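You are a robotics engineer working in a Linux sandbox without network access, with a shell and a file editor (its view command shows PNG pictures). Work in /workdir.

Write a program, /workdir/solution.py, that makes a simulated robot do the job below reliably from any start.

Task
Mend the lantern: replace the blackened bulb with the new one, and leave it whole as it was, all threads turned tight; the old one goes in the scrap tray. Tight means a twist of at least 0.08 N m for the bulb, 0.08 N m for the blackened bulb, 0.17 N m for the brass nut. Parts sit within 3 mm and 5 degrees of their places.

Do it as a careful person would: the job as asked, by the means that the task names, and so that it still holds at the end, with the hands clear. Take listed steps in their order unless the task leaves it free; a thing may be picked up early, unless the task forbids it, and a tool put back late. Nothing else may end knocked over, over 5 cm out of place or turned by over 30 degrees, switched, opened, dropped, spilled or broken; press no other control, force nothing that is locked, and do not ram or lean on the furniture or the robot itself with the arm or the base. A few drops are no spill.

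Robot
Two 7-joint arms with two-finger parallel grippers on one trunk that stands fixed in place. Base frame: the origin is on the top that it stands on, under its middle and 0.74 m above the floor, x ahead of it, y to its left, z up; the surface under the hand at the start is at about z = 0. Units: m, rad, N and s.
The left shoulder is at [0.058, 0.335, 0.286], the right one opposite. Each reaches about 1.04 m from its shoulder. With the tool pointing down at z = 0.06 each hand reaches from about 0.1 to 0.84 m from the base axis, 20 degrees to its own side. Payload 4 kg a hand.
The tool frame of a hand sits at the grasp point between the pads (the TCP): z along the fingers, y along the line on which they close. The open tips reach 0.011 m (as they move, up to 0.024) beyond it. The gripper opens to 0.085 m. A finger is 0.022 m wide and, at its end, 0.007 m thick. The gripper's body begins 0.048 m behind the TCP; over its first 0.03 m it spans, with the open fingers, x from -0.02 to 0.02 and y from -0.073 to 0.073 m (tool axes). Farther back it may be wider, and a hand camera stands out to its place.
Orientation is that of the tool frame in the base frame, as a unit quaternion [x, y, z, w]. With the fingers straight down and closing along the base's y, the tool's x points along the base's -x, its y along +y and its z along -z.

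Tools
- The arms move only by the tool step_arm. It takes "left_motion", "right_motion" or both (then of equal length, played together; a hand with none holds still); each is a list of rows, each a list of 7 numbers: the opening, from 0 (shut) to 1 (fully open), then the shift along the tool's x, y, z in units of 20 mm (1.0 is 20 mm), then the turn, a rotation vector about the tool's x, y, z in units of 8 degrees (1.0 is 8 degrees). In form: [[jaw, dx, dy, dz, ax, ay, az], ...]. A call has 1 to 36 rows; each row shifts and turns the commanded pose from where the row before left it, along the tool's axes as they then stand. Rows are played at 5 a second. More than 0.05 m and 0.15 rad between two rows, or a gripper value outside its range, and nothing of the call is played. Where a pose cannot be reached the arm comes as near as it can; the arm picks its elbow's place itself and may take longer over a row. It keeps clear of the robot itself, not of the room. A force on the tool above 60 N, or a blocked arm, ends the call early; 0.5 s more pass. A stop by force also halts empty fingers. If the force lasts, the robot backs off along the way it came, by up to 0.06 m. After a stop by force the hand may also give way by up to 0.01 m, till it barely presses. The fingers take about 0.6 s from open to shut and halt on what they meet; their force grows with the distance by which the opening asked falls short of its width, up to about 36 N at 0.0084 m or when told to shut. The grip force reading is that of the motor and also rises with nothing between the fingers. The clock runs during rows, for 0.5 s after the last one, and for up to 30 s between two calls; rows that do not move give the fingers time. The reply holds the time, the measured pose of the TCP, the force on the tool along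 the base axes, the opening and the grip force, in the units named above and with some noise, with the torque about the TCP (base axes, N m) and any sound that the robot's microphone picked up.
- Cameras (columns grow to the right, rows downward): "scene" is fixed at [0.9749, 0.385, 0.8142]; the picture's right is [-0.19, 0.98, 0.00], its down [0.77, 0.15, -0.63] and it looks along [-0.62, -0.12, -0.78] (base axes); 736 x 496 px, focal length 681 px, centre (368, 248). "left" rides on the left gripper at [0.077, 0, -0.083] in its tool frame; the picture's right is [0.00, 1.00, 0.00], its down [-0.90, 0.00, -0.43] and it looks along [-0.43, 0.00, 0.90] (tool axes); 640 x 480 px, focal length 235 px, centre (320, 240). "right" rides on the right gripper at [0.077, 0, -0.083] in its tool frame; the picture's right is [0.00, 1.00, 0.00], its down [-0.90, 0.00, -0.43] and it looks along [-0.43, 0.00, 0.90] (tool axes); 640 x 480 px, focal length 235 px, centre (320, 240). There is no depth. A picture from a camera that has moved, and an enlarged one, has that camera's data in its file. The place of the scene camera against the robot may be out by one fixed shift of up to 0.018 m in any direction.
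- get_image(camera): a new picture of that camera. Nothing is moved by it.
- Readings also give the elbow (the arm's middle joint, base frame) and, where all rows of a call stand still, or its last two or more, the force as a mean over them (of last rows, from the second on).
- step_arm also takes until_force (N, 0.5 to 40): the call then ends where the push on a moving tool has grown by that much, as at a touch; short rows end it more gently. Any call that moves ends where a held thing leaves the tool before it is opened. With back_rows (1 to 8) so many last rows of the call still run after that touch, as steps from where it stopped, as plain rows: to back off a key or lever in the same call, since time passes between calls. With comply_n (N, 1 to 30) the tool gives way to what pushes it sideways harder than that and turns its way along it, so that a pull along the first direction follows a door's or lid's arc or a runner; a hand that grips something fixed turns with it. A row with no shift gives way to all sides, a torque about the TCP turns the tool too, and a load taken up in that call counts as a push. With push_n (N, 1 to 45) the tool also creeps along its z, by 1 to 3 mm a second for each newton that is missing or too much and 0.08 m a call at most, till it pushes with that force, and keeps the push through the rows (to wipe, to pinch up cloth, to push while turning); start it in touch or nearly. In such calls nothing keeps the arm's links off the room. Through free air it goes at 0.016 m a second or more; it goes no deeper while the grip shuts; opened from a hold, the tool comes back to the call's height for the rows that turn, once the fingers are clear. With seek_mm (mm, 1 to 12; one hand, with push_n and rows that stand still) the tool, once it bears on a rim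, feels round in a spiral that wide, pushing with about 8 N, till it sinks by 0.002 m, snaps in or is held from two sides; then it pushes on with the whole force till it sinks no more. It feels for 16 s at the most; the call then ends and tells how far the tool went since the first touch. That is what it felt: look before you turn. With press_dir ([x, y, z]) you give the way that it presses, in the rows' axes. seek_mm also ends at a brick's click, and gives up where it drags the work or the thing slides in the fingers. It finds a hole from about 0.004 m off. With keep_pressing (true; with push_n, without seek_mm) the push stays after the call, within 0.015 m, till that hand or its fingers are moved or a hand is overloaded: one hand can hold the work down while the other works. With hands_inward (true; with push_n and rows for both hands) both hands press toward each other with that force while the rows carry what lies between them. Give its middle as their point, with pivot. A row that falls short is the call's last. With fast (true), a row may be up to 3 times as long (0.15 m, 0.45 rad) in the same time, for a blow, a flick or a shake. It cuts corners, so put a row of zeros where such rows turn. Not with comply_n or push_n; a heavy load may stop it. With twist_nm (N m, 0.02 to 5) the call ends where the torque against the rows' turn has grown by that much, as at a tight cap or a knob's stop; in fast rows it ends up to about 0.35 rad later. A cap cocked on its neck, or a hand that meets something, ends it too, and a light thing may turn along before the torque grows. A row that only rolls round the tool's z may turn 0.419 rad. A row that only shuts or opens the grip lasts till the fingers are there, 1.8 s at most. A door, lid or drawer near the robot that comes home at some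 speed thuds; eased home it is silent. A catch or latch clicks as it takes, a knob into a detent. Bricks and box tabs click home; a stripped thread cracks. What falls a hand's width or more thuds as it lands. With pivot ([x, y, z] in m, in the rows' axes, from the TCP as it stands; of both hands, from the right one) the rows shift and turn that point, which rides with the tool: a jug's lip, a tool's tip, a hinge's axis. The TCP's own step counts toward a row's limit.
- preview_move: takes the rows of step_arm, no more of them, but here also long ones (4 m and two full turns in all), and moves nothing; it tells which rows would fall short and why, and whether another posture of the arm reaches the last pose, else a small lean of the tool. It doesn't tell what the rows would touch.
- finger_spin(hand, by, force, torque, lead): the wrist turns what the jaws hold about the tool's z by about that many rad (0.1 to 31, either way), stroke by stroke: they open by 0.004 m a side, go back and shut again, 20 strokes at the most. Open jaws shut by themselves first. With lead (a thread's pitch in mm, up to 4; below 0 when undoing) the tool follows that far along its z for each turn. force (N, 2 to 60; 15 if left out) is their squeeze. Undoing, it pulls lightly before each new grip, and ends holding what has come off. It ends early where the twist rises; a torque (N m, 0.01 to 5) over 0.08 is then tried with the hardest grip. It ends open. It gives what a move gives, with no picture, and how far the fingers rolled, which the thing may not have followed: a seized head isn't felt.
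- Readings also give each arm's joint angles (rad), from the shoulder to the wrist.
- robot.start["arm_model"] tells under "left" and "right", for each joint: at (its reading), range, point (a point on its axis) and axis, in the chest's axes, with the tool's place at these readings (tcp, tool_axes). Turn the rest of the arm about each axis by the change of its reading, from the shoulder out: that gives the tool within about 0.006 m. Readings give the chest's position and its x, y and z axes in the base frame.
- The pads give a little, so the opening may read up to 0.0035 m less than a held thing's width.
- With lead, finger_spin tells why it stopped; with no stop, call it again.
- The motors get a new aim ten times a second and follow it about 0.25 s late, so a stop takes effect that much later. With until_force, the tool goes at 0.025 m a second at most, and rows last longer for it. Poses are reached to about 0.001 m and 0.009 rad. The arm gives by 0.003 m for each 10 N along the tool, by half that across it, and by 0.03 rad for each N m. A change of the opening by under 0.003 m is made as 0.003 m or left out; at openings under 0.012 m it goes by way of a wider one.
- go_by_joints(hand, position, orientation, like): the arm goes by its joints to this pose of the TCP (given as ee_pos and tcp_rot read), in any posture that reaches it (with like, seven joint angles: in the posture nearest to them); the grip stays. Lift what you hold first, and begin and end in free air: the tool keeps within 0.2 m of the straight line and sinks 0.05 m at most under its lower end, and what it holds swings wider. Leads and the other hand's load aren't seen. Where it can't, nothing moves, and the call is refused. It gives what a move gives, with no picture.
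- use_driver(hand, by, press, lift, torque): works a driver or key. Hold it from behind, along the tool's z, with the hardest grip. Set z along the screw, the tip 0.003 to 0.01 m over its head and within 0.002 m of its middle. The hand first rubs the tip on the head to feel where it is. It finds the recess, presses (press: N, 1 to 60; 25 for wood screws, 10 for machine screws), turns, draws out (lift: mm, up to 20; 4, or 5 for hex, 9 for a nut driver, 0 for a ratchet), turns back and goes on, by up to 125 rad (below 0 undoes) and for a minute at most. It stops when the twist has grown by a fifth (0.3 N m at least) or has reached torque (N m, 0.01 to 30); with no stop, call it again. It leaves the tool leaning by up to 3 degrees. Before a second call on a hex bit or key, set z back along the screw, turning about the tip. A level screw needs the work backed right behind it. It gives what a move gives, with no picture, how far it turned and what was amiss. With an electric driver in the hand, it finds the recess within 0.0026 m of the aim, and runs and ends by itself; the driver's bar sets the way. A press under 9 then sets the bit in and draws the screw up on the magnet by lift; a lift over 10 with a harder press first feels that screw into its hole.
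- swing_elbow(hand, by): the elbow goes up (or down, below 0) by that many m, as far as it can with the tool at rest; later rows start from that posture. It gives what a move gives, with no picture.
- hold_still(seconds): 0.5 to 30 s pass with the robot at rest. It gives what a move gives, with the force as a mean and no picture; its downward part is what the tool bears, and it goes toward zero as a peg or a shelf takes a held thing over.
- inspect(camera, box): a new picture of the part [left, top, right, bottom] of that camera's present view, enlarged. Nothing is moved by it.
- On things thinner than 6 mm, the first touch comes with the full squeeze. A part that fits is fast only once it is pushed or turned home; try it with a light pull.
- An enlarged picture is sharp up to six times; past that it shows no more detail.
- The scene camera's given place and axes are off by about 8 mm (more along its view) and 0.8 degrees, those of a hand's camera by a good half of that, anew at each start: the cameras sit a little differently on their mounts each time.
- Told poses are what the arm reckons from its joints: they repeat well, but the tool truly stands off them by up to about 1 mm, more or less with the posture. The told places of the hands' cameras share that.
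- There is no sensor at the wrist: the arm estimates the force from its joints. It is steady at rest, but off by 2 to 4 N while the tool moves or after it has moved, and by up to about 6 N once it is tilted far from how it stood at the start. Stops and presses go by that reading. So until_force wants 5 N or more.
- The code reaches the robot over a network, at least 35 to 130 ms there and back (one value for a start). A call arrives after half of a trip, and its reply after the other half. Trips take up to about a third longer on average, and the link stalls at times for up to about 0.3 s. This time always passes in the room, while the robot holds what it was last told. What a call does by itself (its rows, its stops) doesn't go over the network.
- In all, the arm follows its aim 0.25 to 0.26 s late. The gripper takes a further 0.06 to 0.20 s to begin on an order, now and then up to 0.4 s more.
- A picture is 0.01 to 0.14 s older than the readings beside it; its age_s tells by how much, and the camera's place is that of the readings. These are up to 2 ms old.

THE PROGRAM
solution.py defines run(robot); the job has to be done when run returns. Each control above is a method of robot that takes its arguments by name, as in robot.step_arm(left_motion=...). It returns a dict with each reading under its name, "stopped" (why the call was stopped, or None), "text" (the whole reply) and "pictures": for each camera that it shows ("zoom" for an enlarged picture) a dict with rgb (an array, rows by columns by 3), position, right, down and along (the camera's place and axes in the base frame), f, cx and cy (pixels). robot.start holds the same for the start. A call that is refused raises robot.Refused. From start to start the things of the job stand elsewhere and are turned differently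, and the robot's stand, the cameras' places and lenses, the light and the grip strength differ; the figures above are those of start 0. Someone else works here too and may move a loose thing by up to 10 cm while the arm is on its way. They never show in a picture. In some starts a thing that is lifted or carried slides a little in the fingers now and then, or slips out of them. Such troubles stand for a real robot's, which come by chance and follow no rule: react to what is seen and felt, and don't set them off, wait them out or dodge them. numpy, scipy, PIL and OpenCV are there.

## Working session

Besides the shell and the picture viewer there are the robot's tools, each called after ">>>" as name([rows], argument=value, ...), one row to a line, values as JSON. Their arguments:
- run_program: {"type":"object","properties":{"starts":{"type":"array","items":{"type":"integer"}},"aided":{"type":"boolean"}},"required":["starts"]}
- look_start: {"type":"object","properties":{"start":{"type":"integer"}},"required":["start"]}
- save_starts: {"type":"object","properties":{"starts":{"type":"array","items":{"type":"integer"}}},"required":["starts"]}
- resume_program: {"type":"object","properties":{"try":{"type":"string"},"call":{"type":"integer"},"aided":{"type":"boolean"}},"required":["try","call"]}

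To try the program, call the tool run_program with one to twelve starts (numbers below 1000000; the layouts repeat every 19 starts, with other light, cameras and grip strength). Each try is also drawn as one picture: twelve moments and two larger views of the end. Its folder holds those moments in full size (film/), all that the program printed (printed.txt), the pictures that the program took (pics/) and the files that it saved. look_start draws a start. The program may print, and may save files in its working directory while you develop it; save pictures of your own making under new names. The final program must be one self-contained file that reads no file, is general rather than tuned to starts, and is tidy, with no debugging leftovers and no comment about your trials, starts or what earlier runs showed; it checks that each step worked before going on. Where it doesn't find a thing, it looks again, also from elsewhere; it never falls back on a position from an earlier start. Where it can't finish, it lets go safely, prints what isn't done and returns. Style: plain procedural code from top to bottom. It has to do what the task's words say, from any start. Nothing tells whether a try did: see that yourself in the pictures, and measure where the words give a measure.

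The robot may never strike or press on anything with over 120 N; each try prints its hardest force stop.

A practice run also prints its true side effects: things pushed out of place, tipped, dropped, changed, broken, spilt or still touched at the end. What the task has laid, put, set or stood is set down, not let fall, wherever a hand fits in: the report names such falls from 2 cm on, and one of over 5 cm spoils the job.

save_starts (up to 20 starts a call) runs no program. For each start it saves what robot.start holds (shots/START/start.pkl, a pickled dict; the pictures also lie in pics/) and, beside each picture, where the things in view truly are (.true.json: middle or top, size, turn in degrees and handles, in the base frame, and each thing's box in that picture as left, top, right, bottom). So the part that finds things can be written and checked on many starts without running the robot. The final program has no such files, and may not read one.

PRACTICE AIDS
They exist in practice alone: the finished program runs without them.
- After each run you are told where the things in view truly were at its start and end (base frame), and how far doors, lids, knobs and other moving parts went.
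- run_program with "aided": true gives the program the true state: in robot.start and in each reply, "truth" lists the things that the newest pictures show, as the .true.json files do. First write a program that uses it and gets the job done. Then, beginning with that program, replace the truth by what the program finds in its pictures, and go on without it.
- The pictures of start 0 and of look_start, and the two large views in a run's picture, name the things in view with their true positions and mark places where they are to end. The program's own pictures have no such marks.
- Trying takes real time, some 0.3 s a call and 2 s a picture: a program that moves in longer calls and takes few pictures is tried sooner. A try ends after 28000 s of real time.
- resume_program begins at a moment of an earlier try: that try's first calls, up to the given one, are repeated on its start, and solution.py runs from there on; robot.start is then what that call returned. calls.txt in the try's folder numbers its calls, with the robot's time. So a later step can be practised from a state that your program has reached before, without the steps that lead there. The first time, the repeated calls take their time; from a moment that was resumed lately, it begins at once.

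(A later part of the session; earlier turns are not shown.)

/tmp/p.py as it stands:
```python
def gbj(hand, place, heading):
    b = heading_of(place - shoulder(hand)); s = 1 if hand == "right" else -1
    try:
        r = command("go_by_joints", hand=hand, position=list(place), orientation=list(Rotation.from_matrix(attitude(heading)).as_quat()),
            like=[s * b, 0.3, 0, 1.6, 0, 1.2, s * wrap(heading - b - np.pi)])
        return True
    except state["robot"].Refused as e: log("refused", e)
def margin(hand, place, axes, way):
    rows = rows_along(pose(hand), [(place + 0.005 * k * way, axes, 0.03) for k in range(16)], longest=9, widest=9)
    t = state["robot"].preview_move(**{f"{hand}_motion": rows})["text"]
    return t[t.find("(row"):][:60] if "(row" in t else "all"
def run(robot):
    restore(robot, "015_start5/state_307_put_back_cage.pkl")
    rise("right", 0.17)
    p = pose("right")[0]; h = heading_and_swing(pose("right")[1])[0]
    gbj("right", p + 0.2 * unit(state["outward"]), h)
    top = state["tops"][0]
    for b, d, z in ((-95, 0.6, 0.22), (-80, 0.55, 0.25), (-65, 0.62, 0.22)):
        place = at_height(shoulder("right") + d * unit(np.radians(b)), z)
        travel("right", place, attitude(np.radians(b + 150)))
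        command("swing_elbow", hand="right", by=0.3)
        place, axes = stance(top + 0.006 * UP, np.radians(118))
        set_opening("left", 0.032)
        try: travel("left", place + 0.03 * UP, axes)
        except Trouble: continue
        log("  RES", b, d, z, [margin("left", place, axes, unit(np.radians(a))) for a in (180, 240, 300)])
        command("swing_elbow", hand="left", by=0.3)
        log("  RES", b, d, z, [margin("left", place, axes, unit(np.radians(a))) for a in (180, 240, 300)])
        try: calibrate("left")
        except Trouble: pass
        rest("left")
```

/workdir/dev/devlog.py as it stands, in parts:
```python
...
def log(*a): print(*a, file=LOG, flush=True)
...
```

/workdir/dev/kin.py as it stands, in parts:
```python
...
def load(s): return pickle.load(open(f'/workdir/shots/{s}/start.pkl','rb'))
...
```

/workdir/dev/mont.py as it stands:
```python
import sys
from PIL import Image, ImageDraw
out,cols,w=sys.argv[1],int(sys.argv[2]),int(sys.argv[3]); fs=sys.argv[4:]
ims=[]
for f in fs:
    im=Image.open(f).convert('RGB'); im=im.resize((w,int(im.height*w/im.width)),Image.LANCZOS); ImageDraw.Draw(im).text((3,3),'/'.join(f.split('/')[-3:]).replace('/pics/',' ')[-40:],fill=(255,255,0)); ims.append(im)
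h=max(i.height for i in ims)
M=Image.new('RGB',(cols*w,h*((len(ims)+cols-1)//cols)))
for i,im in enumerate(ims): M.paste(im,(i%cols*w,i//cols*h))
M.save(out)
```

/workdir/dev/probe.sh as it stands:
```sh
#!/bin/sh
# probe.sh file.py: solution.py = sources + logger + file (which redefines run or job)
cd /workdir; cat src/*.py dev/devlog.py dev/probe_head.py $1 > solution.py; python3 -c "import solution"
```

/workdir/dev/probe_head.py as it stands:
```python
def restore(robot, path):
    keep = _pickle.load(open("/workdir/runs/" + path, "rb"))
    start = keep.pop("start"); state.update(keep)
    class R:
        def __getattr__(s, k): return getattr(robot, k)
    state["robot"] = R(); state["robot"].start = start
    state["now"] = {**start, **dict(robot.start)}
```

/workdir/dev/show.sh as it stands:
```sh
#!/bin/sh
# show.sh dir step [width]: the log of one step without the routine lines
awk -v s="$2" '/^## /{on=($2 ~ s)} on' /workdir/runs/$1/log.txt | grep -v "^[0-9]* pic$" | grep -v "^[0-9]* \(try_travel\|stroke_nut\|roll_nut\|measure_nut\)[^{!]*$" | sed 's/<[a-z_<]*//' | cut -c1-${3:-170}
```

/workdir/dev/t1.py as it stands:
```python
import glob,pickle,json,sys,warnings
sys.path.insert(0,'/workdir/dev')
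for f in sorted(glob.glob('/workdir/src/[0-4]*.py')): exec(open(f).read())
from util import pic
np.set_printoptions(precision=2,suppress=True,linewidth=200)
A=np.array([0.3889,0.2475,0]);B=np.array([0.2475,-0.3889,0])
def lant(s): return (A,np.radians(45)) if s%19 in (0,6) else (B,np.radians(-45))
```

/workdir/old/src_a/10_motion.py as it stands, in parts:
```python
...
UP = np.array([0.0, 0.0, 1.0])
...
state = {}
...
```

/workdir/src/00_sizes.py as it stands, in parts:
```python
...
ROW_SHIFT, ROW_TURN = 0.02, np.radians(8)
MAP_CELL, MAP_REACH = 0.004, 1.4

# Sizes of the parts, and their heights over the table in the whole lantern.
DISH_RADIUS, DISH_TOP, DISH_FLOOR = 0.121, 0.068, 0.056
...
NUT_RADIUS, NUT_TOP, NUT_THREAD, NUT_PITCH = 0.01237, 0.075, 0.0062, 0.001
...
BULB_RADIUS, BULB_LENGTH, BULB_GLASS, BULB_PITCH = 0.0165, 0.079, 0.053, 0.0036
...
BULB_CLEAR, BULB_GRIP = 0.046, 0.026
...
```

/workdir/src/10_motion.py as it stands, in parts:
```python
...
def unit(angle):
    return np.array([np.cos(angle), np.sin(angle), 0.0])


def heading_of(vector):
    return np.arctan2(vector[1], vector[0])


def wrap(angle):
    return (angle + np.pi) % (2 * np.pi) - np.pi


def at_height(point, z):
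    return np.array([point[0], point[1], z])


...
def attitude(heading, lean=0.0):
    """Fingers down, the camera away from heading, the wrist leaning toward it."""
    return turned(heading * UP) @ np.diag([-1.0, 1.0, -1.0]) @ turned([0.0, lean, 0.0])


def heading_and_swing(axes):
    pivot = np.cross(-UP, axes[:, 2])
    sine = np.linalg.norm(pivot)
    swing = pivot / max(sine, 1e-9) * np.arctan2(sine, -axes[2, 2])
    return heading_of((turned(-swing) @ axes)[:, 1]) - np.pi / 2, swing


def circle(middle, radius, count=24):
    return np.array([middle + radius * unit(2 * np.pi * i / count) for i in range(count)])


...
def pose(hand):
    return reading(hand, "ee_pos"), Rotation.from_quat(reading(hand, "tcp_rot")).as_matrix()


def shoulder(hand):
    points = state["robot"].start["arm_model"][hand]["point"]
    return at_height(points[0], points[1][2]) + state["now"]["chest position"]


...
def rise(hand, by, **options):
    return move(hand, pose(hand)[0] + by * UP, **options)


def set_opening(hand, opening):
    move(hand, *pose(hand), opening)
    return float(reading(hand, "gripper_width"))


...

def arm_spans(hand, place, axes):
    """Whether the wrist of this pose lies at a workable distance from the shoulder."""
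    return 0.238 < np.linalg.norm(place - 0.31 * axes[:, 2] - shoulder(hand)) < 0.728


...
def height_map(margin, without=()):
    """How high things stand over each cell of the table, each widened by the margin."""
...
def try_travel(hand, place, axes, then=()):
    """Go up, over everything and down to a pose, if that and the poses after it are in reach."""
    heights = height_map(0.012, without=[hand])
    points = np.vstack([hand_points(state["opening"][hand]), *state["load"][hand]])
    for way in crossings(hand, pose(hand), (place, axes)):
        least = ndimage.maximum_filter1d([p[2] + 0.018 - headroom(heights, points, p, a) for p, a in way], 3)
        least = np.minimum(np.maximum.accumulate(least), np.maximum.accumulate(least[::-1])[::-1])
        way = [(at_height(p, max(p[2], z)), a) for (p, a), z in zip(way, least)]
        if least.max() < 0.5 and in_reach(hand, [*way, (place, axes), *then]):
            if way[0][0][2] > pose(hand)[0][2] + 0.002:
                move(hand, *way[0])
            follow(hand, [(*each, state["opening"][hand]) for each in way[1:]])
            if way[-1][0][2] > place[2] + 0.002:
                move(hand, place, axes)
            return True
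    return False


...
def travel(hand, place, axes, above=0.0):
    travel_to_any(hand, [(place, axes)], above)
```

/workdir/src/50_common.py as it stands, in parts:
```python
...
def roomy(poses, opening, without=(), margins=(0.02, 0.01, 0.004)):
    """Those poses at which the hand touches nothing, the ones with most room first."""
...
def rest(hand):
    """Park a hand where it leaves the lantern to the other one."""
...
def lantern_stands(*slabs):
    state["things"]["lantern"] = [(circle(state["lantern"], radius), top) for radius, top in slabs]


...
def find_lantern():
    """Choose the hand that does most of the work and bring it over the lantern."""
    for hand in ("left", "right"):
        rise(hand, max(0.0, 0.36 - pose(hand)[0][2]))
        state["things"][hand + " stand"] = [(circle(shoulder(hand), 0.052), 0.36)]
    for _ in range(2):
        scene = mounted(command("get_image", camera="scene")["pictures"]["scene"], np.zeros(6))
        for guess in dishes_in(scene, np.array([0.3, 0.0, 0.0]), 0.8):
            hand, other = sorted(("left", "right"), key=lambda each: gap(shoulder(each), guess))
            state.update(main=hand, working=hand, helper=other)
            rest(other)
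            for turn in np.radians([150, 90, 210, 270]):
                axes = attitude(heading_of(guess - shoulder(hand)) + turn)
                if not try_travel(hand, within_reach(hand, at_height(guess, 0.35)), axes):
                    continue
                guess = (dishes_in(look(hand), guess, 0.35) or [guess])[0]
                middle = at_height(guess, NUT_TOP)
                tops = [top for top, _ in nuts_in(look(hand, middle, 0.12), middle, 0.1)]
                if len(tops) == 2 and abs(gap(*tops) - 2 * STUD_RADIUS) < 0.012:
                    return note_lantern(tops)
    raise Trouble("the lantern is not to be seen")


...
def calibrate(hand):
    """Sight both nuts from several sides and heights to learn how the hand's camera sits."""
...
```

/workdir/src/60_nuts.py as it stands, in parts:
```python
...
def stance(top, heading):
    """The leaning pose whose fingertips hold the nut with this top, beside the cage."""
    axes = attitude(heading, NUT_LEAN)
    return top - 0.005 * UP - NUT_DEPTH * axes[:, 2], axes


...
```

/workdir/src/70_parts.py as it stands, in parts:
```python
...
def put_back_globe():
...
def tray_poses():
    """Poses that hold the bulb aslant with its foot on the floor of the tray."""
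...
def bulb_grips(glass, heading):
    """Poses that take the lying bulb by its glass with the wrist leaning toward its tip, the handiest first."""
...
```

```bash
cd /workdir; grep -v " pic$" runs/019_start5/log.txt | sed 's/<[a-z_<]*//; s/F\[[^]]*\] M[-0-9.]* //' | cut -c1-230; cat runs/019_start5/printed.txt
```

```text
308 _run_code r t752 248.3 -387.9 357.2 y-128 l0 w80.2/0 e48
309 gbj r t765 389.9 -529.6 357.3 y-128 l0 w80.2/0 e-2 q[-0.6  0.2 -0.   1.5  0.   1.5  1.4]
311 try_travel r t772 6.9 -927.9 220.8 y55 l0 w80.2/0 e31
312 _run_code r t773 6.8 -927.4 221.2 y55 l0 w80.2/0 e16 q[-1.5  0.8  0.4  1.  -0.3  1.4 -0.3] !right hand out of reach, approached as far as the arm can: row 1
313 set_opening l t774 299.2 116.6 379.3 y138 l0 w31.6/0 e1
315 try_travel l t778 200.6 -337.1 325.9 y118 l15 w31.6/0 e4
316 try_travel l t782 199.1 -337.0 123.3 y118 l15 w31.6/0 e-26
  RES -95 0.6 0.22 ["(row 4: the arm would meet the robot's body; short by 0.005 ", '(row 7: the arm would meet the other arm; short by 0.005 m a', 'all']
317 _run_code l t784 198.5 -337.0 123.7 y118 l15 w31.6/0 e-15 q[ 1.6  0.9  0.4  1.2 -0.3  0.9 -0.1] !left hand out of reach, approached as far as the arm can: row 1
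  RES -95 0.6 0.22 ["(row 4: the arm would meet the robot's body; short by 0.005 ", '(row 7: the arm would meet the other arm; short by 0.005 m a', 'all']
318 no reach try_travel [ 0.2145 -0.2597  0.34  ] y45 top 0.340 n7 [ 1.6  0.9  0.4  1.2 -0.3  0.9 -0.1] left hand would fall short: row 1, 2, 3, 4, 5, 6, 7 (row 1: the arm would meet the other arm; short by 0.111 m and 0.0 rad; an
319 no reach try_travel [ 0.2145 -0.2597  0.34  ] y45 top 0.340 n20 [ 1.6  0.9  0.4  1.2 -0.3  0.9 -0.1] left hand would fall short: row 1, 2, 14, 15, 16, 17, 18, 19, 20 (row 1: the arm would meet the other arm; short by 0.111 m a
320 no reach try_travel [ 0.2285 -0.3132  0.225 ] y45 top 0.325 n7 [ 1.6  0.9  0.4  1.2 -0.3  0.9 -0.1] left hand would fall short: row 1, 2, 3 (row 1: the arm would meet the other arm; short by 0.111 m and 0.0 rad; another postur
321 no reach try_travel [ 0.2285 -0.3132  0.225 ] y45 top 0.325 n20 [ 1.6  0.9  0.4  1.2 -0.3  0.9 -0.1] left hand would fall short: row 1, 2, 13, 14, 15, 16, 17, 18, 19, 20 (row 1: the arm would meet the other arm; short by 0.111
322 no reach try_travel [ 0.2285 -0.3132  0.225 ] y-225 top 0.325 n4 [ 1.6  0.9  0.4  1.2 -0.3  0.9 -0.1] left hand would fall short: row 1, 2 (row 1: the arm would meet the other arm; short by 0.111 m and 0.0 rad; another posture
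323 no reach try_travel [ 0.2285 -0.3132  0.225 ] y-225 top 0.329 n24 [ 1.6  0.9  0.4  1.2 -0.3  0.9 -0.1] left hand would fall short: row 1, 2, 3, 4, 5, 6, 7, 8, 9, 10, 11, 12, 13 (row 1: the arm would meet the other arm; short b
324 no reach try_travel [ 0.2285 -0.3132  0.225 ] y-135 top 0.325 n9 [ 1.6  0.9  0.4  1.2 -0.3  0.9 -0.1] left hand would fall short: row 1, 2 (row 1: the arm would meet the other arm; short by 0.111 m and 0.0 rad; another posture
325 no reach try_travel [ 0.2285 -0.3132  0.225 ] y-135 top 0.325 n18 [ 1.6  0.9  0.4  1.2 -0.3  0.9 -0.1] left hand would fall short: row 1, 2, 3, 4, 5, 6, 7, 8, 9, 10, 11, 12 (row 1: the arm would meet the other arm; short by 0.
326 no reach try_travel [ 0.2145 -0.2597  0.34  ] y-135 top 0.340 n9 [ 1.6  0.9  0.4  1.2 -0.3  0.9 -0.1] left hand would fall short: row 1, 2 (row 1: the arm would meet the other arm; short by 0.111 m and 0.0 rad; another posture
327 no reach try_travel [ 0.2145 -0.2597  0.34  ] y-135 top 0.340 n18 [ 1.6  0.9  0.4  1.2 -0.3  0.9 -0.1] left hand would fall short: row 1, 2, 3, 4, 5, 6, 7, 8, 9, 10, 11, 12 (row 1: the arm would meet the other arm; short by 0.
328 no reach try_travel [0.2987 0.117  0.38  ] y-222 top 0.380 n17 [ 1.6  0.9  0.4  1.2 -0.3  0.9 -0.1] left hand would fall short: row 1, 2, 3, 4, 5 (row 1: the arm would meet the other arm; short by 0.111 m and 0.0 rad; another 
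329 no reach try_travel [0.2987 0.117  0.38  ] y-222 top 0.380 n25 [ 1.6  0.9  0.4  1.2 -0.3  0.9 -0.1] left hand would fall short: row 1, 2, 3, 4, 5, 6, 7, 8, 9, 10, 11, 12, 13 (row 1: the arm would meet the other arm; short by 0
330 no reach try_travel [0.2987 0.117  0.38  ] y-242 top 0.380 n17 [ 1.6  0.9  0.4  1.2 -0.3  0.9 -0.1] left hand would fall short: row 1, 2, 3, 4, 5 (row 1: the arm would meet the other arm; short by 0.111 m and 0.0 rad; another 
331 no reach try_travel [0.2987 0.117  0.38  ] y-242 top 0.380 n26 [ 1.6  0.9  0.4  1.2 -0.3  0.9 -0.1] left hand would fall short: row 1, 2, 16, 17, 18, 19, 20, 21, 22, 23, 24, 25, 26 (row 1: the arm would meet the other arm; sho
332 no reach try_travel [0.2987 0.117  0.38  ] y-152 top 0.380 n17 [ 1.6  0.9  0.4  1.2 -0.3  0.9 -0.1] left hand would fall short: row 1, 2, 3 (row 1: the arm would meet the other arm; short by 0.111 m and 0.0 rad; another postur
333 no reach try_travel [0.2987 0.117  0.38  ] y-152 top 0.380 n20 [ 1.6  0.9  0.4  1.2 -0.3  0.9 -0.1] left hand would fall short: row 1, 2, 3, 4, 5, 6, 7, 8, 9, 10, 11, 12 (row 1: the arm would meet the other arm; short by 0.111
334 no reach try_travel [0.2987 0.117  0.38  ] y28 top 0.380 n17 [ 1.6  0.9  0.4  1.2 -0.3  0.9 -0.1] left hand would fall short: row 1, 2, 3, 4, 5, 6, 7, 8, 9, 10 (row 1: the arm would meet the other arm; short by 0.111 m and 0.0
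335 no reach try_travel [0.2987 0.117  0.38  ] y28 top 0.380 n20 [ 1.6  0.9  0.4  1.2 -0.3  0.9 -0.1] left hand would fall short: row 1, 2, 18, 19, 20 (row 1: the arm would meet the other arm; short by 0.111 m and 0.0 rad; another
336 no reach try_travel [0.2987 0.117  0.38  ] y-62 top 0.380 n17 [ 1.6  0.9  0.4  1.2 -0.3  0.9 -0.1] left hand would fall short: row 1, 2, 3 (row 1: the arm would meet the other arm; short by 0.111 m and 0.0 rad; another posture
337 no reach try_travel [0.2987 0.117  0.38  ] y-62 top 0.380 n17 [ 1.6  0.9  0.4  1.2 -0.3  0.9 -0.1] left hand would fall short: row 1, 2, 3, 4, 5, 6, 7, 8, 9, 10, 11, 12, 13, 14, 15 (row 1: the arm would meet the other arm; sho
Traceback (most recent call last):
  File "solution.py", line 1375, in run
    rest("left")
    ~~~~^^^^^^^^
  File "solution.py", line 659, in rest
    travel_to_any(hand, [(place, attitude(each)) for each in (heading, *headings_near(hand, 4))])
    ~~~~~~~~~~~~~^^^^^^^^^^^^^^^^^^^^^^^^^^^^^^^^^^^^^^^^^^^^^^^^^^^^^^^^^^^^^^^^^^^^^^^^^^^^^^^^
  File "solution.py", line 250, in travel_to_any
    raise Trouble(f"the {hand} hand finds no clear way")
<run_path>.Trouble: the left hand finds no clear way
```

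```bash
cd /workdir; python3 - <<'E'
import sys; sys.path.insert(0,'dev'); from ed import *
sub('10_motion.py','''    heights = height_map(0.012, without=[hand])
    points = np.vstack''','''    heights = height_map(0.012, without=["stands"])
    points = np.vstack''')
sub('50_common.py','''        state["things"][hand + " stand"] = [(circle(shoulder(hand), 0.052), 0.36)]
''','''    state["things"]["stands"] = [(circle(shoulder(hand), 0.052), 0.36) for hand in ("left", "right")]
''')
s=open('/tmp/p.py').read()
a=s.index("def run")
s=s[:a]+'''
def run(robot):
    restore(robot, "015_start5/state_307_put_back_cage.pkl")
    for k in ("left stand", "right stand", "left", "right"): state["things"].pop(k, None)
    lantern_stands((0.045, 0.15), (0.03, 0.165), (0.013, 0.184))
    rise("right", 0.17)
    p = pose("right")[0]; h = heading_and_swing(pose("right")[1])[0]
    gbj("right", p + 0.2 * unit(state["outward"]), h)
    top = state["tops"][0]
    for b, d, z in ((-95, 0.6, 0.22), (-80, 0.6, 0.22), (-60, 0.62, 0.22), (-120, 0.6, 0.22)):
        place = at_height(shoulder("right") + d * unit(np.radians(b)), z)
        travel("right", place, attitude(np.radians(b + 180)))
        gbj("right", place, np.radians(b + 180))
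        set_opening("left", 0.032)
        try:
            for hd in (93, 118):
                place, axes = stance(top + 0.006 * UP, np.radians(hd))
                travel("left", place + 0.03 * UP, axes)
                log("  RES", b, d, z, hd, [margin("left", place, axes, unit(np.radians(a)))[:36] for a in (180, 240, 300)], margin("left", place + 0.03 * UP, axes, 2 * UP)[:36])
            calibrate("left")
        except Trouble as e: log(e)
        rest("left"); state["things"].pop("left")
'''
open('/tmp/p.py','w').write(s)
E
dev/probe.sh /tmp/p.py
```

```text
(no output)
```

>>> resume_program(try="015_start5", call=307, aided=true)

```text
start 5: the program ran to its end; ended at 896 s after 150 calls; force stops 0; side effects: none; picture: runs/020_start5/film.png
truly, at the start (base frame, m): glass globe middle [0.247, -0.389, 0.103], turned -45.0 degrees; wire cage middle [0.247, -0.389, 0.12], turned -45.0 degrees; bulb middle [0.383, -0.488, 0.016], turned -91.0 degrees; brass nut middle [0.201, -0.342, 0.067], turned -45.0 degrees; brass nut middle [0.294, -0.436, 0.067], turned -45.0 degrees; blackened bulb middle [0.247, -0.389, 0.098], turned -45.0 degrees; scrap tray top [0.527, -0.559, 0.004], turned 139.0 degrees; leaflet middle [0.346, -0.12, 0.133], turned -51.0 degrees; scrap tray middle [0.527, -0.559, 0.015], turned -41.0 degrees; bulb block middle [0.234, -0.609, 0.012], turned -45.0 degrees
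truly, at the end (base frame, m): glass globe middle [0.248, -0.388, 0.103], turned -43.0 degrees; wire cage middle [0.389, -0.699, 0.064], turned -41.0 degrees; bulb middle [0.247, -0.389, 0.098], turned -114.0 degrees; brass nut middle [0.239, -0.315, 0.064], turned 106.0 degrees; brass nut middle [0.258, -0.462, 0.064], turned 85.0 degrees; blackened bulb middle [0.511, -0.553, 0.02], turned 52.0 degrees; scrap tray top [0.527, -0.559, 0.004], turned 139.0 degrees; leaflet middle [0.348, -0.12, 0.133], turned -51.0 degrees
```

```bash
cd /workdir; grep -v " pic$" runs/020_start5/log.txt | sed 's/<[a-z_<]*//; s/F\[[^]]*\] M[-0-9.]* //' | awk '{ if ($2=="no") print substr($0,1,75), substr($0,index($0,"(row"),50); else print substr($0,1,210)}' | head -70; cat runs/020_start5/printed.txt | tail -3
```

```text
308 _run_code r t752 248.3 -387.9 357.2 y-128 l0 w80.2/0 e48
309 gbj r t765 390.2 -528.9 356.7 y-128 l0 w80.2/0 e-2 q[-0.6  0.2 -0.   1.5  0.   1.5  1.4]
311 try_travel r t772 5.5 -927.4 220.8 y85 l0 w80.2/0 e27
312 gbj r t773 6.8 -928.1 219.5 y85 l0 w80.2/0 e15 q[-1.5  0.8  0.4  1.  -0.3  1.4  0.2]
313 set_opening l t774 299.2 116.6 379.3 y138 l0 w31.6/0 e1
315 try_travel l t778 202.7 -336.2 190.9 y93 l15 w31.6/0 e6
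316 try_travel l t780 200.0 -336.8 123.1 y93 l15 w31.6/0 e7
  RES -95 0.6 0.22 93 ['(row 5: the arm would meet the robot', '(row 8: the arm would meet the robot', 'all'] all
318 try_travel l t781 200.4 -337.1 191.1 y93 l15 w31.6/0 e7
319 try_travel l t782 199.7 -337.3 189.1 y118 l15 w31.6/0 e-1
320 try_travel l t784 198.6 -337.6 124.6 y118 l15 w31.6/0 e-2
  RES -95 0.6 0.22 118 ['(row 4: the arm would meet the robot', '(row 7: the arm would meet the other', 'all'] all
322 try_travel l t785 199.7 -337.0 187.3 y118 l15 w31.6/0 e-1
323 try_travel l t789 213.8 -260.2 339.0 y45 l0 w31.6/0 e15
326 try_travel l t791 230.1 -312.9 225.6 y45 l0 w31.6/0 e15
329 try_travel l t794 228.2 -313.3 225.3 y135 l0 w31.6/0 e4
332 try_travel l t798 228.5 -313.0 225.1 y-135 l0 w31.6/0 e-8
335 try_travel l t800 214.5 -260.2 339.0 y-135 l0 w31.6/0 e-7
the left camera does not see the nuts well enough
338 try_travel l t804 299.8 116.8 380.5 y138 l0 w31.6/0 e1
340 try_travel r t805 164.5 -920.1 219.8 y100 l1 w80.2/0 e13
341 gbj r t806 164.2 -920.1 219.8 y100 l0 w80.2/0 e13 q[-1.2  0.8  0.3  1.  -0.2  1.4  0.1]
342 set_opening l t807 300.2 116.1 381.0 y138 l0 w31.6/0 e1
344 try_travel l t811 198.4 -336.3 190.1 y93 l15 w31.6/0 e7
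345 try_travel l t812 202.0 -336.5 125.6 y93 l15 w31.6/0 e5
  RES -80 0.6 0.22 93 ['(row 5: the arm would meet the robot', '(row 8: the arm would meet the robot', 'all'] all
347 try_travel l t813 202.5 -336.1 189.4 y93 l15 w31.6/0 e6
348 try_travel l t815 199.6 -337.7 190.1 y118 l15 w31.6/0 e-2
349 try_travel l t816 198.9 -337.6 124.1 y118 l15 w31.6/0 e-2
  RES -80 0.6 0.22 118 ['(row 4: the arm would meet the robot', '(row 6: the arm would meet the other', 'all'] all
351 try_travel l t817 198.6 -337.0 187.4 y118 l15 w31.6/0 e-1
352 try_travel l t820 213.9 -259.9 339.5 y45 l0 w31.6/0 e14
355 try_travel l t821 228.2 -314.1 225.5 y45 l0 w31.6/0 e15
358 try_travel l t824 228.6 -312.7 225.0 y135 l0 w31.6/0 e3
361 try_travel l t827 228.1 -313.2 225.4 y-135 l0 w31.6/0 e-8
364 try_travel l t829 214.6 -258.7 339.4 y-135 l0 w31.6/0 e-7
the left camera does not see the nuts well enough
367 try_travel l t832 300.3 116.9 380.9 y138 l0 w31.6/0 e1
369 try_travel r t834 370.3 -867.9 219.9 y120 l0 w80.2/0 e9
370 gbj r t835 369.7 -866.7 219.7 y120 l0 w80.2/0 e17 q[-0.9  0.8  0.4  0.9 -0.3  1.5  0.2]
371 set_opening l t836 300.3 116.1 380.6 y138 l0 w31.6/0 e1
373 try_travel l t840 199.7 -336.3 188.9 y93 l15 w31.6/0 e7
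374 try_travel l t841 202.0 -336.8 124.2 y93 l15 w31.6/0 e7
  RES -60 0.62 0.22 93 ['(row 5: the arm would meet the robot', '(row 8: the arm would meet the robot', 'all'] all
376 try_travel l t842 201.5 -336.9 190.1 y93 l15 w31.6/0 e7
377 try_travel l t844 200.1 -337.8 189.9 y118 l15 w31.6/0 e-2
378 try_travel l t845 198.4 -336.8 124.4 y118 l15 w31.6/0 e-1
  RES -60 0.62 0.22 118 ['(row 4: the arm would meet the robot', '(row 7: the arm would meet the other', 'all'] all
380 try_travel l t846 198.3 -336.8 187.2 y118 l15 w31.6/0 e-1
381 try_travel l t849 214.2 -258.9 339.4 y45 l0 w31.6/0 e15
384 try_travel l t851 228.7 -314.1 226.3 y45 l0 w31.6/0 e15
387 try_travel l t854 227.8 -313.3 224.9 y135 l0 w31.6/0 e4
390 try_travel l t858 228.6 -313.3 225.1 y-135 l0 w31.6/0 e-7
393 try_travel l t859 214.8 -258.9 340.1 y-135 l0 w31.6/0 e-7
the left camera does not see the nuts well enough
396 try_travel l t862 300.0 116.2 382.1 y138 l0 w31.6/0 e1
398 try_travel r t867 -240.6 -850.9 218.8 y60 l0 w80.2/0 e27
399 gbj r t868 -240.2 -849.5 220.1 y60 l0 w80.2/0 e14 q[-1.9  0.8  0.4  1.  -0.3  1.4  0.2]
400 set_opening l t869 300.2 115.4 382.3 y138 l0 w31.6/0 e1
402 try_travel l t872 200.5 -337.3 190.4 y93 l15 w31.6/0 e7
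403 try_travel l t874 201.9 -337.0 125.4 y93 l15 w31.6/0 e6
  RES -120 0.6 0.22 93 ['(row 5: the arm would meet the robot', '(row 8: the arm would meet the robot', 'all'] all
405 try_travel l t875 201.9 -336.9 189.6 y93 l15 w31.6/0 e6
406 try_travel l t876 199.2 -337.7 190.6 y118 l15 w31.6/0 e-1
407 try_travel l t877 199.5 -336.7 124.3 y118 l15 w31.6/0 e-1
  RES -120 0.6 0.22 118 ['(row 4: the arm would meet the robot', '(row 8: the arm would meet the other', 'all'] all
409 try_travel l t878 199.5 -336.6 186.6 y118 l15 w31.6/0 e-1
410 try_travel l t882 214.8 -260.0 338.4 y45 l0 w31.6/0 e15
413 try_travel l t884 228.0 -312.5 227.3 y45 l0 w31.6/0 e16
416 try_travel l t887 229.3 -313.5 224.6 y135 l0 w31.6/0 e4
```

```bash
cd /workdir; dev/show.sh 015_start6 "take_off_cage" 200 | sed 's/F\[[^]]*\] M[-0-9.]* //' | head -24; ls runs/015_start6/pics | grep png | sed -n 28,50p | tr '\n' ' '; ls runs/015_start0/pics | grep png | tail -22 | tr '\n' ' '
```

```text
## take_off_cage at call 156 t378
157 set_opening l t379 399.7 325.0 114.0 y62 l15 w40.0/0
162 close_in l t385 389.0 247.0 217.4 y135 l0 w40.0/0
163 close_in l t386 389.3 247.7 193.3 y135 l0 w40.0/0
164 set_opening l t387 389.2 247.7 193.6 y135 l0 w22.1/38
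165 take_off_cage l t389 389.7 248.1 211.5 y135 l0 w22.1/38 {cage [390 248 138] y45 t0 hand[ 0.3 -0.  73.5]}
166 take_off_cage l t390 389.0 248.7 258.9 y135 l0 w12.2/0 !row 4 (left hand): the held thing left the tool {globe [388 247 103] y45 t0} {cage [381 246 131] y39 t3}
  RAISE take_off_cage Slipped('the left hand lost what it held') ['take_off_cage', 'rise', 'move', 'follow']
167 _run_code l t392 389.0 248.7 258.8 y135 l0 w12.2/0 {cage [380 247 131] y39 t5}
## take_off_cage at call 167 t392
168 set_opening l t394 389.0 248.7 258.7 y135 l0 w40.0/0
172 close_in l t396 389.8 247.6 218.3 y135 l0 w40.0/0
173 close_in l t398 390.0 246.2 196.1 y135 l0 w40.3/1
174 set_opening l t399 390.9 247.3 196.4 y135 l0 w25.3/44 {globe [388 249 103] y46 t0 hand[-3.4  0.9 93.4]} {cage [383 254 130] y40 t2 hand[-10.4   0.9  66.4]}
175 take_off_cage l t401 389.0 246.7 211.2 y135 l0 w25.0/44 {globe [388 248 103] y45 t0} {cage [382 253 145] y40 t2 hand[-9.4  0.6 66.2]}
176 take_off_cage l t403 389.3 247.0 305.5 y135 l0 w25.0/43 {globe [388 249 103] y45 t0} {cage [383 253 239] y40 t2 hand[-8.6  0.3 66.5]}
178 try_travel l t408 149.2 43.0 157.1 y-135 l0 w21.8/36 {cage [142  36  89] y130 t2 hand[-9.7  0.1 68.1]}
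179 feel_down l t412 149.3 43.9 134.0 y-135 l0 w21.8/36 !row 14 (left hand): force {cage [142  37  65] y130 t1 hand[-9.8  0.1 69. ]}
180 set_opening l t413 149.3 43.9 133.9 y-135 l0 w40.3/0 {cage [143  37  64] y129 t0 hand[-9.1  0.8 69.9]}
181 park l t414 148.3 43.6 168.7 y-135 l0 w40.3/0
188_zoom.png 246_left.png 260_left.png 263_zoom.png 267_zoom.png 276_zoom.png 301_zoom.png 237_left.png 247_left.png 250_zoom.png 254_zoom.png 263_zoom.png 283_zoom.png 305_zoom.png 312_zoom.png 324_zoom.png 329_zoom.png 336_zoom.png 350_zoom.png 371_zoom.png 377_zoom.png 400_zoom.png 407_zoom.png 412_zoom.png 418_zoom.png 430_zoom.png 451_zoom.png 459_zoom.png 474_zoom.png 
```

```bash
cd /workdir; ls runs/015_start0/pics | grep png | head -14 | tr '\n' ' '; python3 dev/mont.py /tmp/m.png 3 520 runs/015_start0/pics/01[4-9]_zoom.png runs/015_start14/pics/016_zoom.png runs/015_start0/pics/30[15]_zoom.png runs/015_start0/pics/312_zoom.png runs/015_start0/pics/263_zoom.png runs/015_start0/pics/283_zoom.png; python3 -c "
from PIL import Image; print(Image.open('/tmp/m.png').size)"
```

```text
000_left.png 000_right.png 000_scene.png 003_scene.png 009_left.png 010_zoom.png 013_zoom.png 016_zoom.png 020_zoom.png 023_zoom.png 026_zoom.png 030_left.png 034_left.png 037_left.png (1560, 780)
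```

View /tmp/m.png

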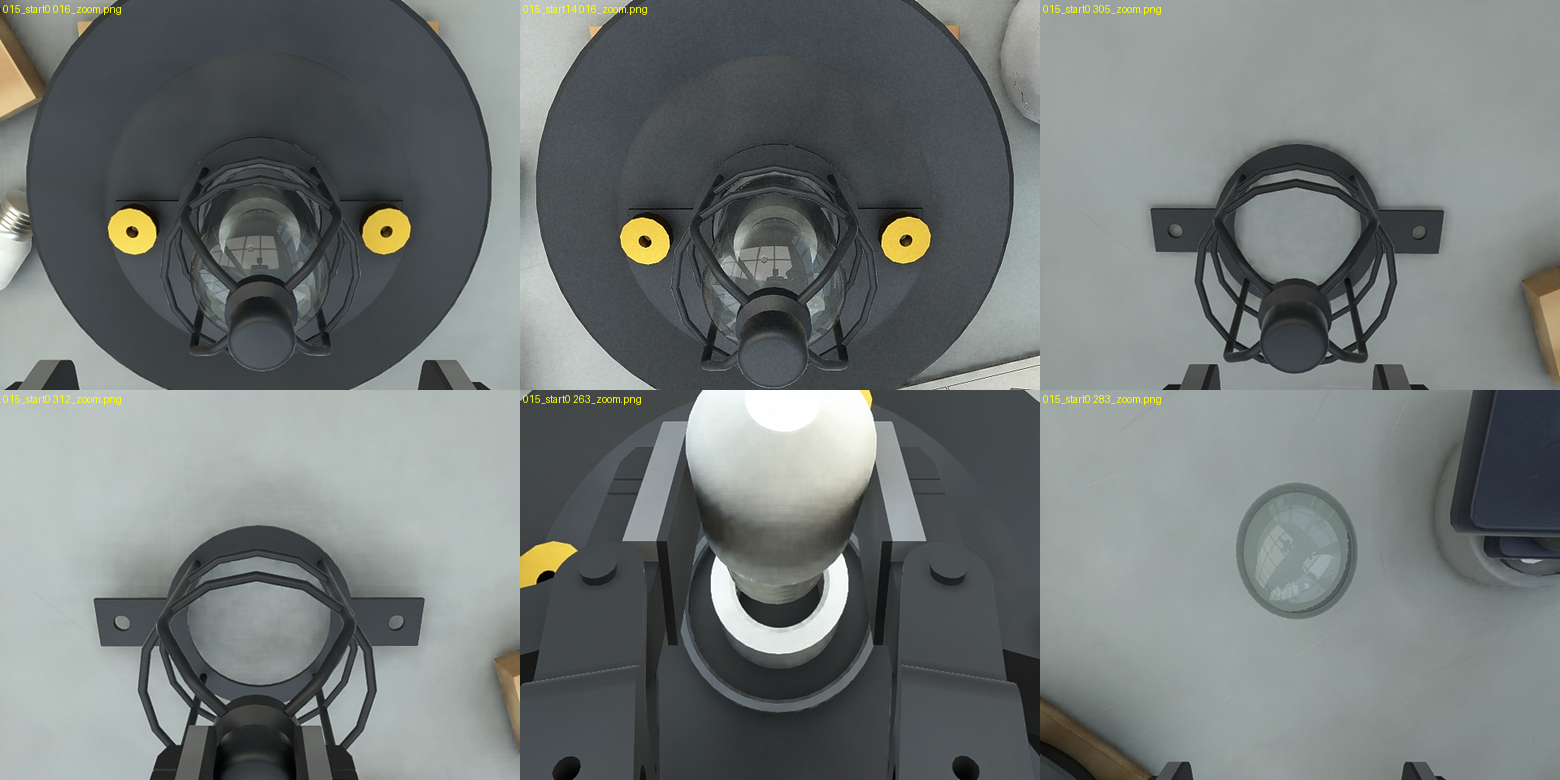

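```bash
cd /workdir; grep -n -B3 "{leaflet" runs/015_start*/log.txt | sed 's/<[a-z_<]*//; s/F\[[^]]*\] M[-0-9.]* //' | cut -c6-220 | head -30; python3 - <<'E'
import pickle,numpy as np,glob
np.set_printoptions(precision=3,suppress=True)
k=pickle.load(open(glob.glob('/workdir/runs/015_start6/state_*put_back_globe.pkl')[0],'rb'))
print([(o.mean(0),len(o)) for o,t in k['things']['coloured']], k['tray'].mean(0))
k=pickle.load(open(glob.glob('/workdir/runs/015_start5/state_*put_back_globe.pkl')[0],'rb'))
print(np.array(k['things']['leaflet'][0][0]))
E
python3 -c "
import json;print([t for t in json.load(open('/workdir/shots/5/pics/000_scene.true.json'))['things'] if t['name']=='leaflet'])" 2>&1 | cut -c1-400
```

```text
015_start5/log.txt-241-232 try_travel r t554 509.8 -543.9 67.6 y139 l54 w32.0/44 {old [ 527 -559   50] y54 t53 hand[-0.8  0.2 28.9]}
015_start5/log.txt-242-233 scrap_old_bulb r t556 511.6 -543.4 52.7 y139 l54 w32.0/44 !the right forearm leant on something, up to 21 N {old [ 530 -558   35] y54 t53 hand[-0.7 -0.8 29.4]}
015_start5/log.txt-243-234 set_opening r t557 511.3 -541.5 51.6 y139 l54 w45.6/0 !the right forearm leant on something, up to 22 N {old [ 511 -553   20] y52 t91 hand[-21.3   9.4  24.3]}
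015_start5/log.txt:244:235 scrap_old_bulb r t558 510.2 -543.6 108.8 y139 l54 w45.6/0 !the right forearm leant on something, up to 22 N {leaflet [ 348 -120  133] y-51 t0}
[(array([0.517, 0.458, 0.03 ]), 5018), (array([0.472, 0.303, 0.03 ]), 1288), (array([0.651, 0.396, 0.03 ]), 1212), (array([-0.095,  0.429,  0.03 ]), 826)] [0.515 0.459 0.03 ]
[[ 0.137 -0.015  0.   ]
 [ 0.308  0.124  0.   ]
 [ 0.411 -0.351  0.   ]
 [ 0.581 -0.212  0.   ]]
[{'name': 'leaflet', 'centre': [0.346, -0.12, 0.133], 'size': [0.42, 0.193, 0.265], 'yaw': -51.0, 'tilt': 0, 'foot_top_z': [0.0, 0.265], 'box': [341, 135, 518, 318]}]
```

```bash
cd /workdir; python3 - <<'E'
import sys; sys.path.insert(0,'dev'); from ed import *
sub('00_sizes.py','MAP_CELL, MAP_REACH = 0.004, 1.4\n','UPPER_ARM, FOREARM, WRIST_TO_TOOL = 0.421, 0.314, 0.31\nMAP_CELL, MAP_REACH, CLEARANCE = 0.004, 1.4, 0.035\n')
fn('10_motion.py','arm_spans','''
def elbow_and_wrist(hand, place, axes):
    """Where these joints lie for a pose of the tool, with the elbow up."""
    wrist = place - WRIST_TO_TOOL * axes[:, 2]
    span = np.linalg.norm(wrist - shoulder(hand))
    out = (wrist - shoulder(hand)) / span
    up = (UP - out[2] * out) / np.sqrt(1 - out[2] ** 2)
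    cosine = min(1.0, (UPPER_ARM ** 2 + span ** 2 - FOREARM ** 2) / (2 * UPPER_ARM * span))
    return shoulder(hand) + UPPER_ARM * (cosine * out + np.sqrt(1 - cosine ** 2) * up), wrist


def arm_spans(hand, place, axes):
    """Whether the arm takes this pose with its elbow up and its wrist bent the usual way."""
    elbow, wrist = elbow_and_wrist(hand, place, axes)
    forearm = (wrist - elbow) / np.linalg.norm(wrist - elbow)
    aside = unit(heading_of(wrist - shoulder(hand)) + np.pi / 2)
    bend, roll = np.arccos(forearm @ axes[:, 2]), np.arctan2(aside @ axes[:, 2], np.cross(aside, forearm) @ axes[:, 2])
    return 0.238 < np.linalg.norm(wrist - shoulder(hand)) < 0.728 and 0.25 < bend < 2.02 and abs(roll) < 1.9
''')
E
cat > /tmp/t.py <<'E'
import sys; sys.path.insert(0,'/workdir/dev')
exec(open('/workdir/dev/t1.py').read())
for f in sorted(glob.glob('/workdir/src/[5-7]*.py')): exec(open(f).read())
class Rb: pass
def setup(s):
    st=pickle.load(open(f'/workdir/shots/{s}/start.pkl','rb')); r=Rb(); r.start=st
    state.update(robot=r,now=dict(st),things={},spots={})
    L,al=lant(s); state['lantern']=L; state['outward']=al
    T={}
    for c in ('scene','left','right'):
        for t in json.load(open(f'/workdir/shots/{s}/pics/000_{c}.true.json'))['things']:
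            if 'centre' in t: T[t['name']]=t
    lf=T['leaflet']; c=np.array(lf['centre']); c[2]=0; along=unit(np.radians(lf['yaw'])); back=np.cross(UP,along)
    if back@(c-L)<0: back=-back
    a=c-0.0965*back-0.22*along; b=a+0.44*along
    state['things']['leaflet']=[([e+d*back for e in (a,b) for d in (k*0.02,0.22)],(k+1)*0.027) for k in range(10)]
    state["things"]["dish"] = [(circle(L, DISH_RADIUS + 0.001), DISH_TOP),(circle(L, 0.088), NUT_TOP)]
    def box(t,h): 
        c=np.array(t['centre']); u=unit(np.radians(t['yaw'])); v=np.cross(UP,u); sx,sy=t['size'][:2]
        return np.array([at_height(c+i*sx/2*u+j*sy/2*v,h) for i,j in ((1,1),(1,-1),(-1,-1),(-1,1))])
    state['tray']=box(T['scrap tray'],0.03)
    state['things']['coloured']=[(state['tray'],0.03)]+([(box(T['bulb block'],0.03),0.03)] if 'bulb block' in T else [])
    return ('left' if s%19 in (0,6) else 'right'),T
def wr(hand,p,a):
    e,w=elbow_and_wrist(hand,p,a); f=(w-e)/np.linalg.norm(w-e); s=unit(heading_of(w-shoulder(hand))+np.pi/2)
    return "d%.2f b%.0f r%.0f"%(np.linalg.norm(w-shoulder(hand)),np.degrees(np.arccos(f@a[:,2])),np.degrees(np.arctan2(s@a[:,2],np.cross(s,f)@a[:,2])))
def hl(a):
    h,sw=heading_and_swing(a); return "y%.0f l%.0f"%(np.degrees(wrap(h)),np.degrees(np.linalg.norm(sw)))
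if __name__=='__main__':
  for s in range(19):
    hand,T=setup(s)
    ok=[(p,a) for p,a in roomy(tray_poses(),BULB_CLEAR,[hand,'coloured']) if arm_spans(hand,p,a)]
    b=T['bulb']; hd=np.radians(b['yaw']+90); 
    out=[]
    for hd_ in (hd,hd+np.pi):
        g=np.array(b['centre'])+0.013*unit(hd_); g[2]=BULB_RADIUS
        gr=[(p,a) for p,a in roomy(bulb_grips(g,hd_),BULB_CLEAR,[hand]) if arm_spans(hand,p,a)]
        out.append("%d %s %s"%(len(gr),hl(gr[0][1]),wr(hand,*gr[0])) if gr else "NONE")
    print(s,'tray',len(ok),hl(ok[0][1]) if ok else '',wr(hand,*ok[0]) if ok else '','| bulb',out)
  for s in (0,6,2,5,9):
    hand,T=setup(s)
    for lean in (-60,-70,-80,45,55):
        l=np.radians(lean); res=[]
        for h in range(0,360,20):
            a=attitude(np.radians(h),l); p=at_height(state['lantern'],0.122)-0.015*a[:,2]
            if arm_spans(hand,p,a) and list(roomy([(p,a)],BULB_CLEAR,[hand])): res.append(h)
        print(s,lean,res)
E
python3 /tmp/t.py
```

```text
0 tray 10 y-104 l54 d0.45 b55 r81 | bulb ['13 y-83 l30 d0.47 b49 r-38', 'NONE']
1 tray 18 y-59 l54 d0.67 b109 r17 | bulb ['13 y-157 l30 d0.56 b63 r-28', '13 y23 l30 d0.47 b43 r47']
2 tray 12 y-88 l54 d0.71 b112 r32 | bulb ['2 y-107 l22 d0.41 b40 r-32', '13 y71 l30 d0.45 b52 r30']
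3 tray 16 y103 l54 d0.41 b54 r-85 | bulb ['13 y136 l30 d0.61 b81 r-4', '2 y-46 l22 d0.34 b17 r87']
4 tray 15 y-62 l54 d0.69 b111 r20 | bulb ['11 y-96 l30 d0.42 b31 r-67', '13 y84 l30 d0.62 b77 r19']
5 tray 13 y-86 l54 d0.70 b108 r33 | bulb ['13 y179 l30 d0.52 b67 r-9', 'NONE']
6 tray 14 y75 l54 d0.66 b100 r-31 | bulb ['6 y171 l20 d0.68 b88 r-1', '3 y-9 l10 d0.50 b29 r1']
7 tray 11 y-83 l54 d0.70 b110 r32 | bulb ['4 y-19 l31 d0.26 b31 r88', '13 y164 l30 d0.46 b57 r-16']
8 tray 14 y-69 l54 d0.68 b107 r28 | bulb ['2 y-29 l14 d0.31 b18 r52', '13 y152 l30 d0.50 b64 r-8']
9 tray 11 y-160 l54 d0.38 b53 r96 | bulb ['2 y-126 l14 d0.33 b27 r-25', '13 y53 l30 d0.39 b45 r29']
10 tray 14 y95 l54 d0.43 b56 r-79 | bulb ['6 y-154 l22 d0.39 b42 r-23', '12 y24 l30 d0.34 b37 r49']
11 tray 16 y-66 l54 d0.67 b108 r21 | bulb ['13 y-160 l30 d0.63 b75 r-25', '13 y20 l30 d0.50 b43 r47']
12 tray 15 y105 l54 d0.35 b54 r-88 | bulb ['13 y176 l20 d0.41 b43 r-18', '8 y-4 l30 d0.26 b30 r99']
13 tray 17 y-72 l54 d0.68 b107 r24 | bulb ['4 y-110 l20 d0.31 b22 r-66', '5 y-110 l45 d0.51 b71 r27']
14 tray 14 y-71 l54 d0.71 b115 r30 | bulb ['1 y10 l14 d0.37 b28 r31', '13 y-169 l30 d0.51 b64 r-16']
15 tray 16 y-46 l54 d0.67 b109 r13 | bulb ['13 y91 l30 d0.44 b56 r11', '1 y-88 l14 d0.27 b16 r-61']
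16 tray 12 y-99 l54 d0.65 b92 r39 | bulb ['13 y146 l30 d0.54 b70 r-9', '2 y-36 l22 d0.31 b21 r82']
17 tray 11 y-66 l54 d0.70 b111 r28 | bulb ['10 y166 l31 d0.49 b64 r-6', 'NONE']
18 tray 18 y-66 l54 d0.67 b107 r21 | bulb ['13 y166 l30 d0.63 b82 r-14', '7 y-16 l22 d0.44 b32 r44']
0 -60 [40, 60, 80, 100, 120, 140, 160, 180, 200, 220, 240, 260, 280]
0 -70 [40, 240]
0 -80 []
0 45 [0, 20, 40, 60, 80, 100, 120, 220, 240, 260, 280, 300, 320, 340]
0 55 [0, 20, 40, 60, 80, 100, 120, 220, 240, 260, 280, 300, 320, 340]
6 -60 [40, 60, 80, 100, 120, 140, 160, 180, 200, 220, 240, 260, 280]
6 -70 [40, 240]
6 -80 []
6 45 [0, 20, 40, 60, 80, 100, 120, 220, 240, 260, 280, 300, 320, 340]
6 55 [0, 20, 40, 60, 80, 100, 120, 220, 240, 260, 280, 300, 320, 340]
2 -60 [40, 60, 80, 100, 120, 140, 160, 280]
2 -70 [140]
2 -80 []
2 45 [0, 20, 40, 60, 80, 240, 260, 280, 300, 320, 340]
2 55 [0, 20, 40, 60, 80, 100, 240, 260, 280, 300, 320, 340]
5 -60 [40, 60, 80, 100, 120, 140, 160, 180, 280]
5 -70 [140, 180]
5 -80 []
5 45 [0, 20, 40, 60, 80, 240, 260, 280, 300, 320, 340]
5 55 [0, 20, 40, 60, 80, 100, 240, 260, 280, 300, 320, 340]
9 -60 [40, 60, 80, 100, 120, 140, 160, 180, 280]
9 -70 [140]
9 -80 []
9 45 [0, 20, 40, 60, 80, 240, 260, 280, 300, 320, 340]
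9 55 [0, 20, 40, 60, 80, 100, 240, 260, 280, 300, 320, 340]
```

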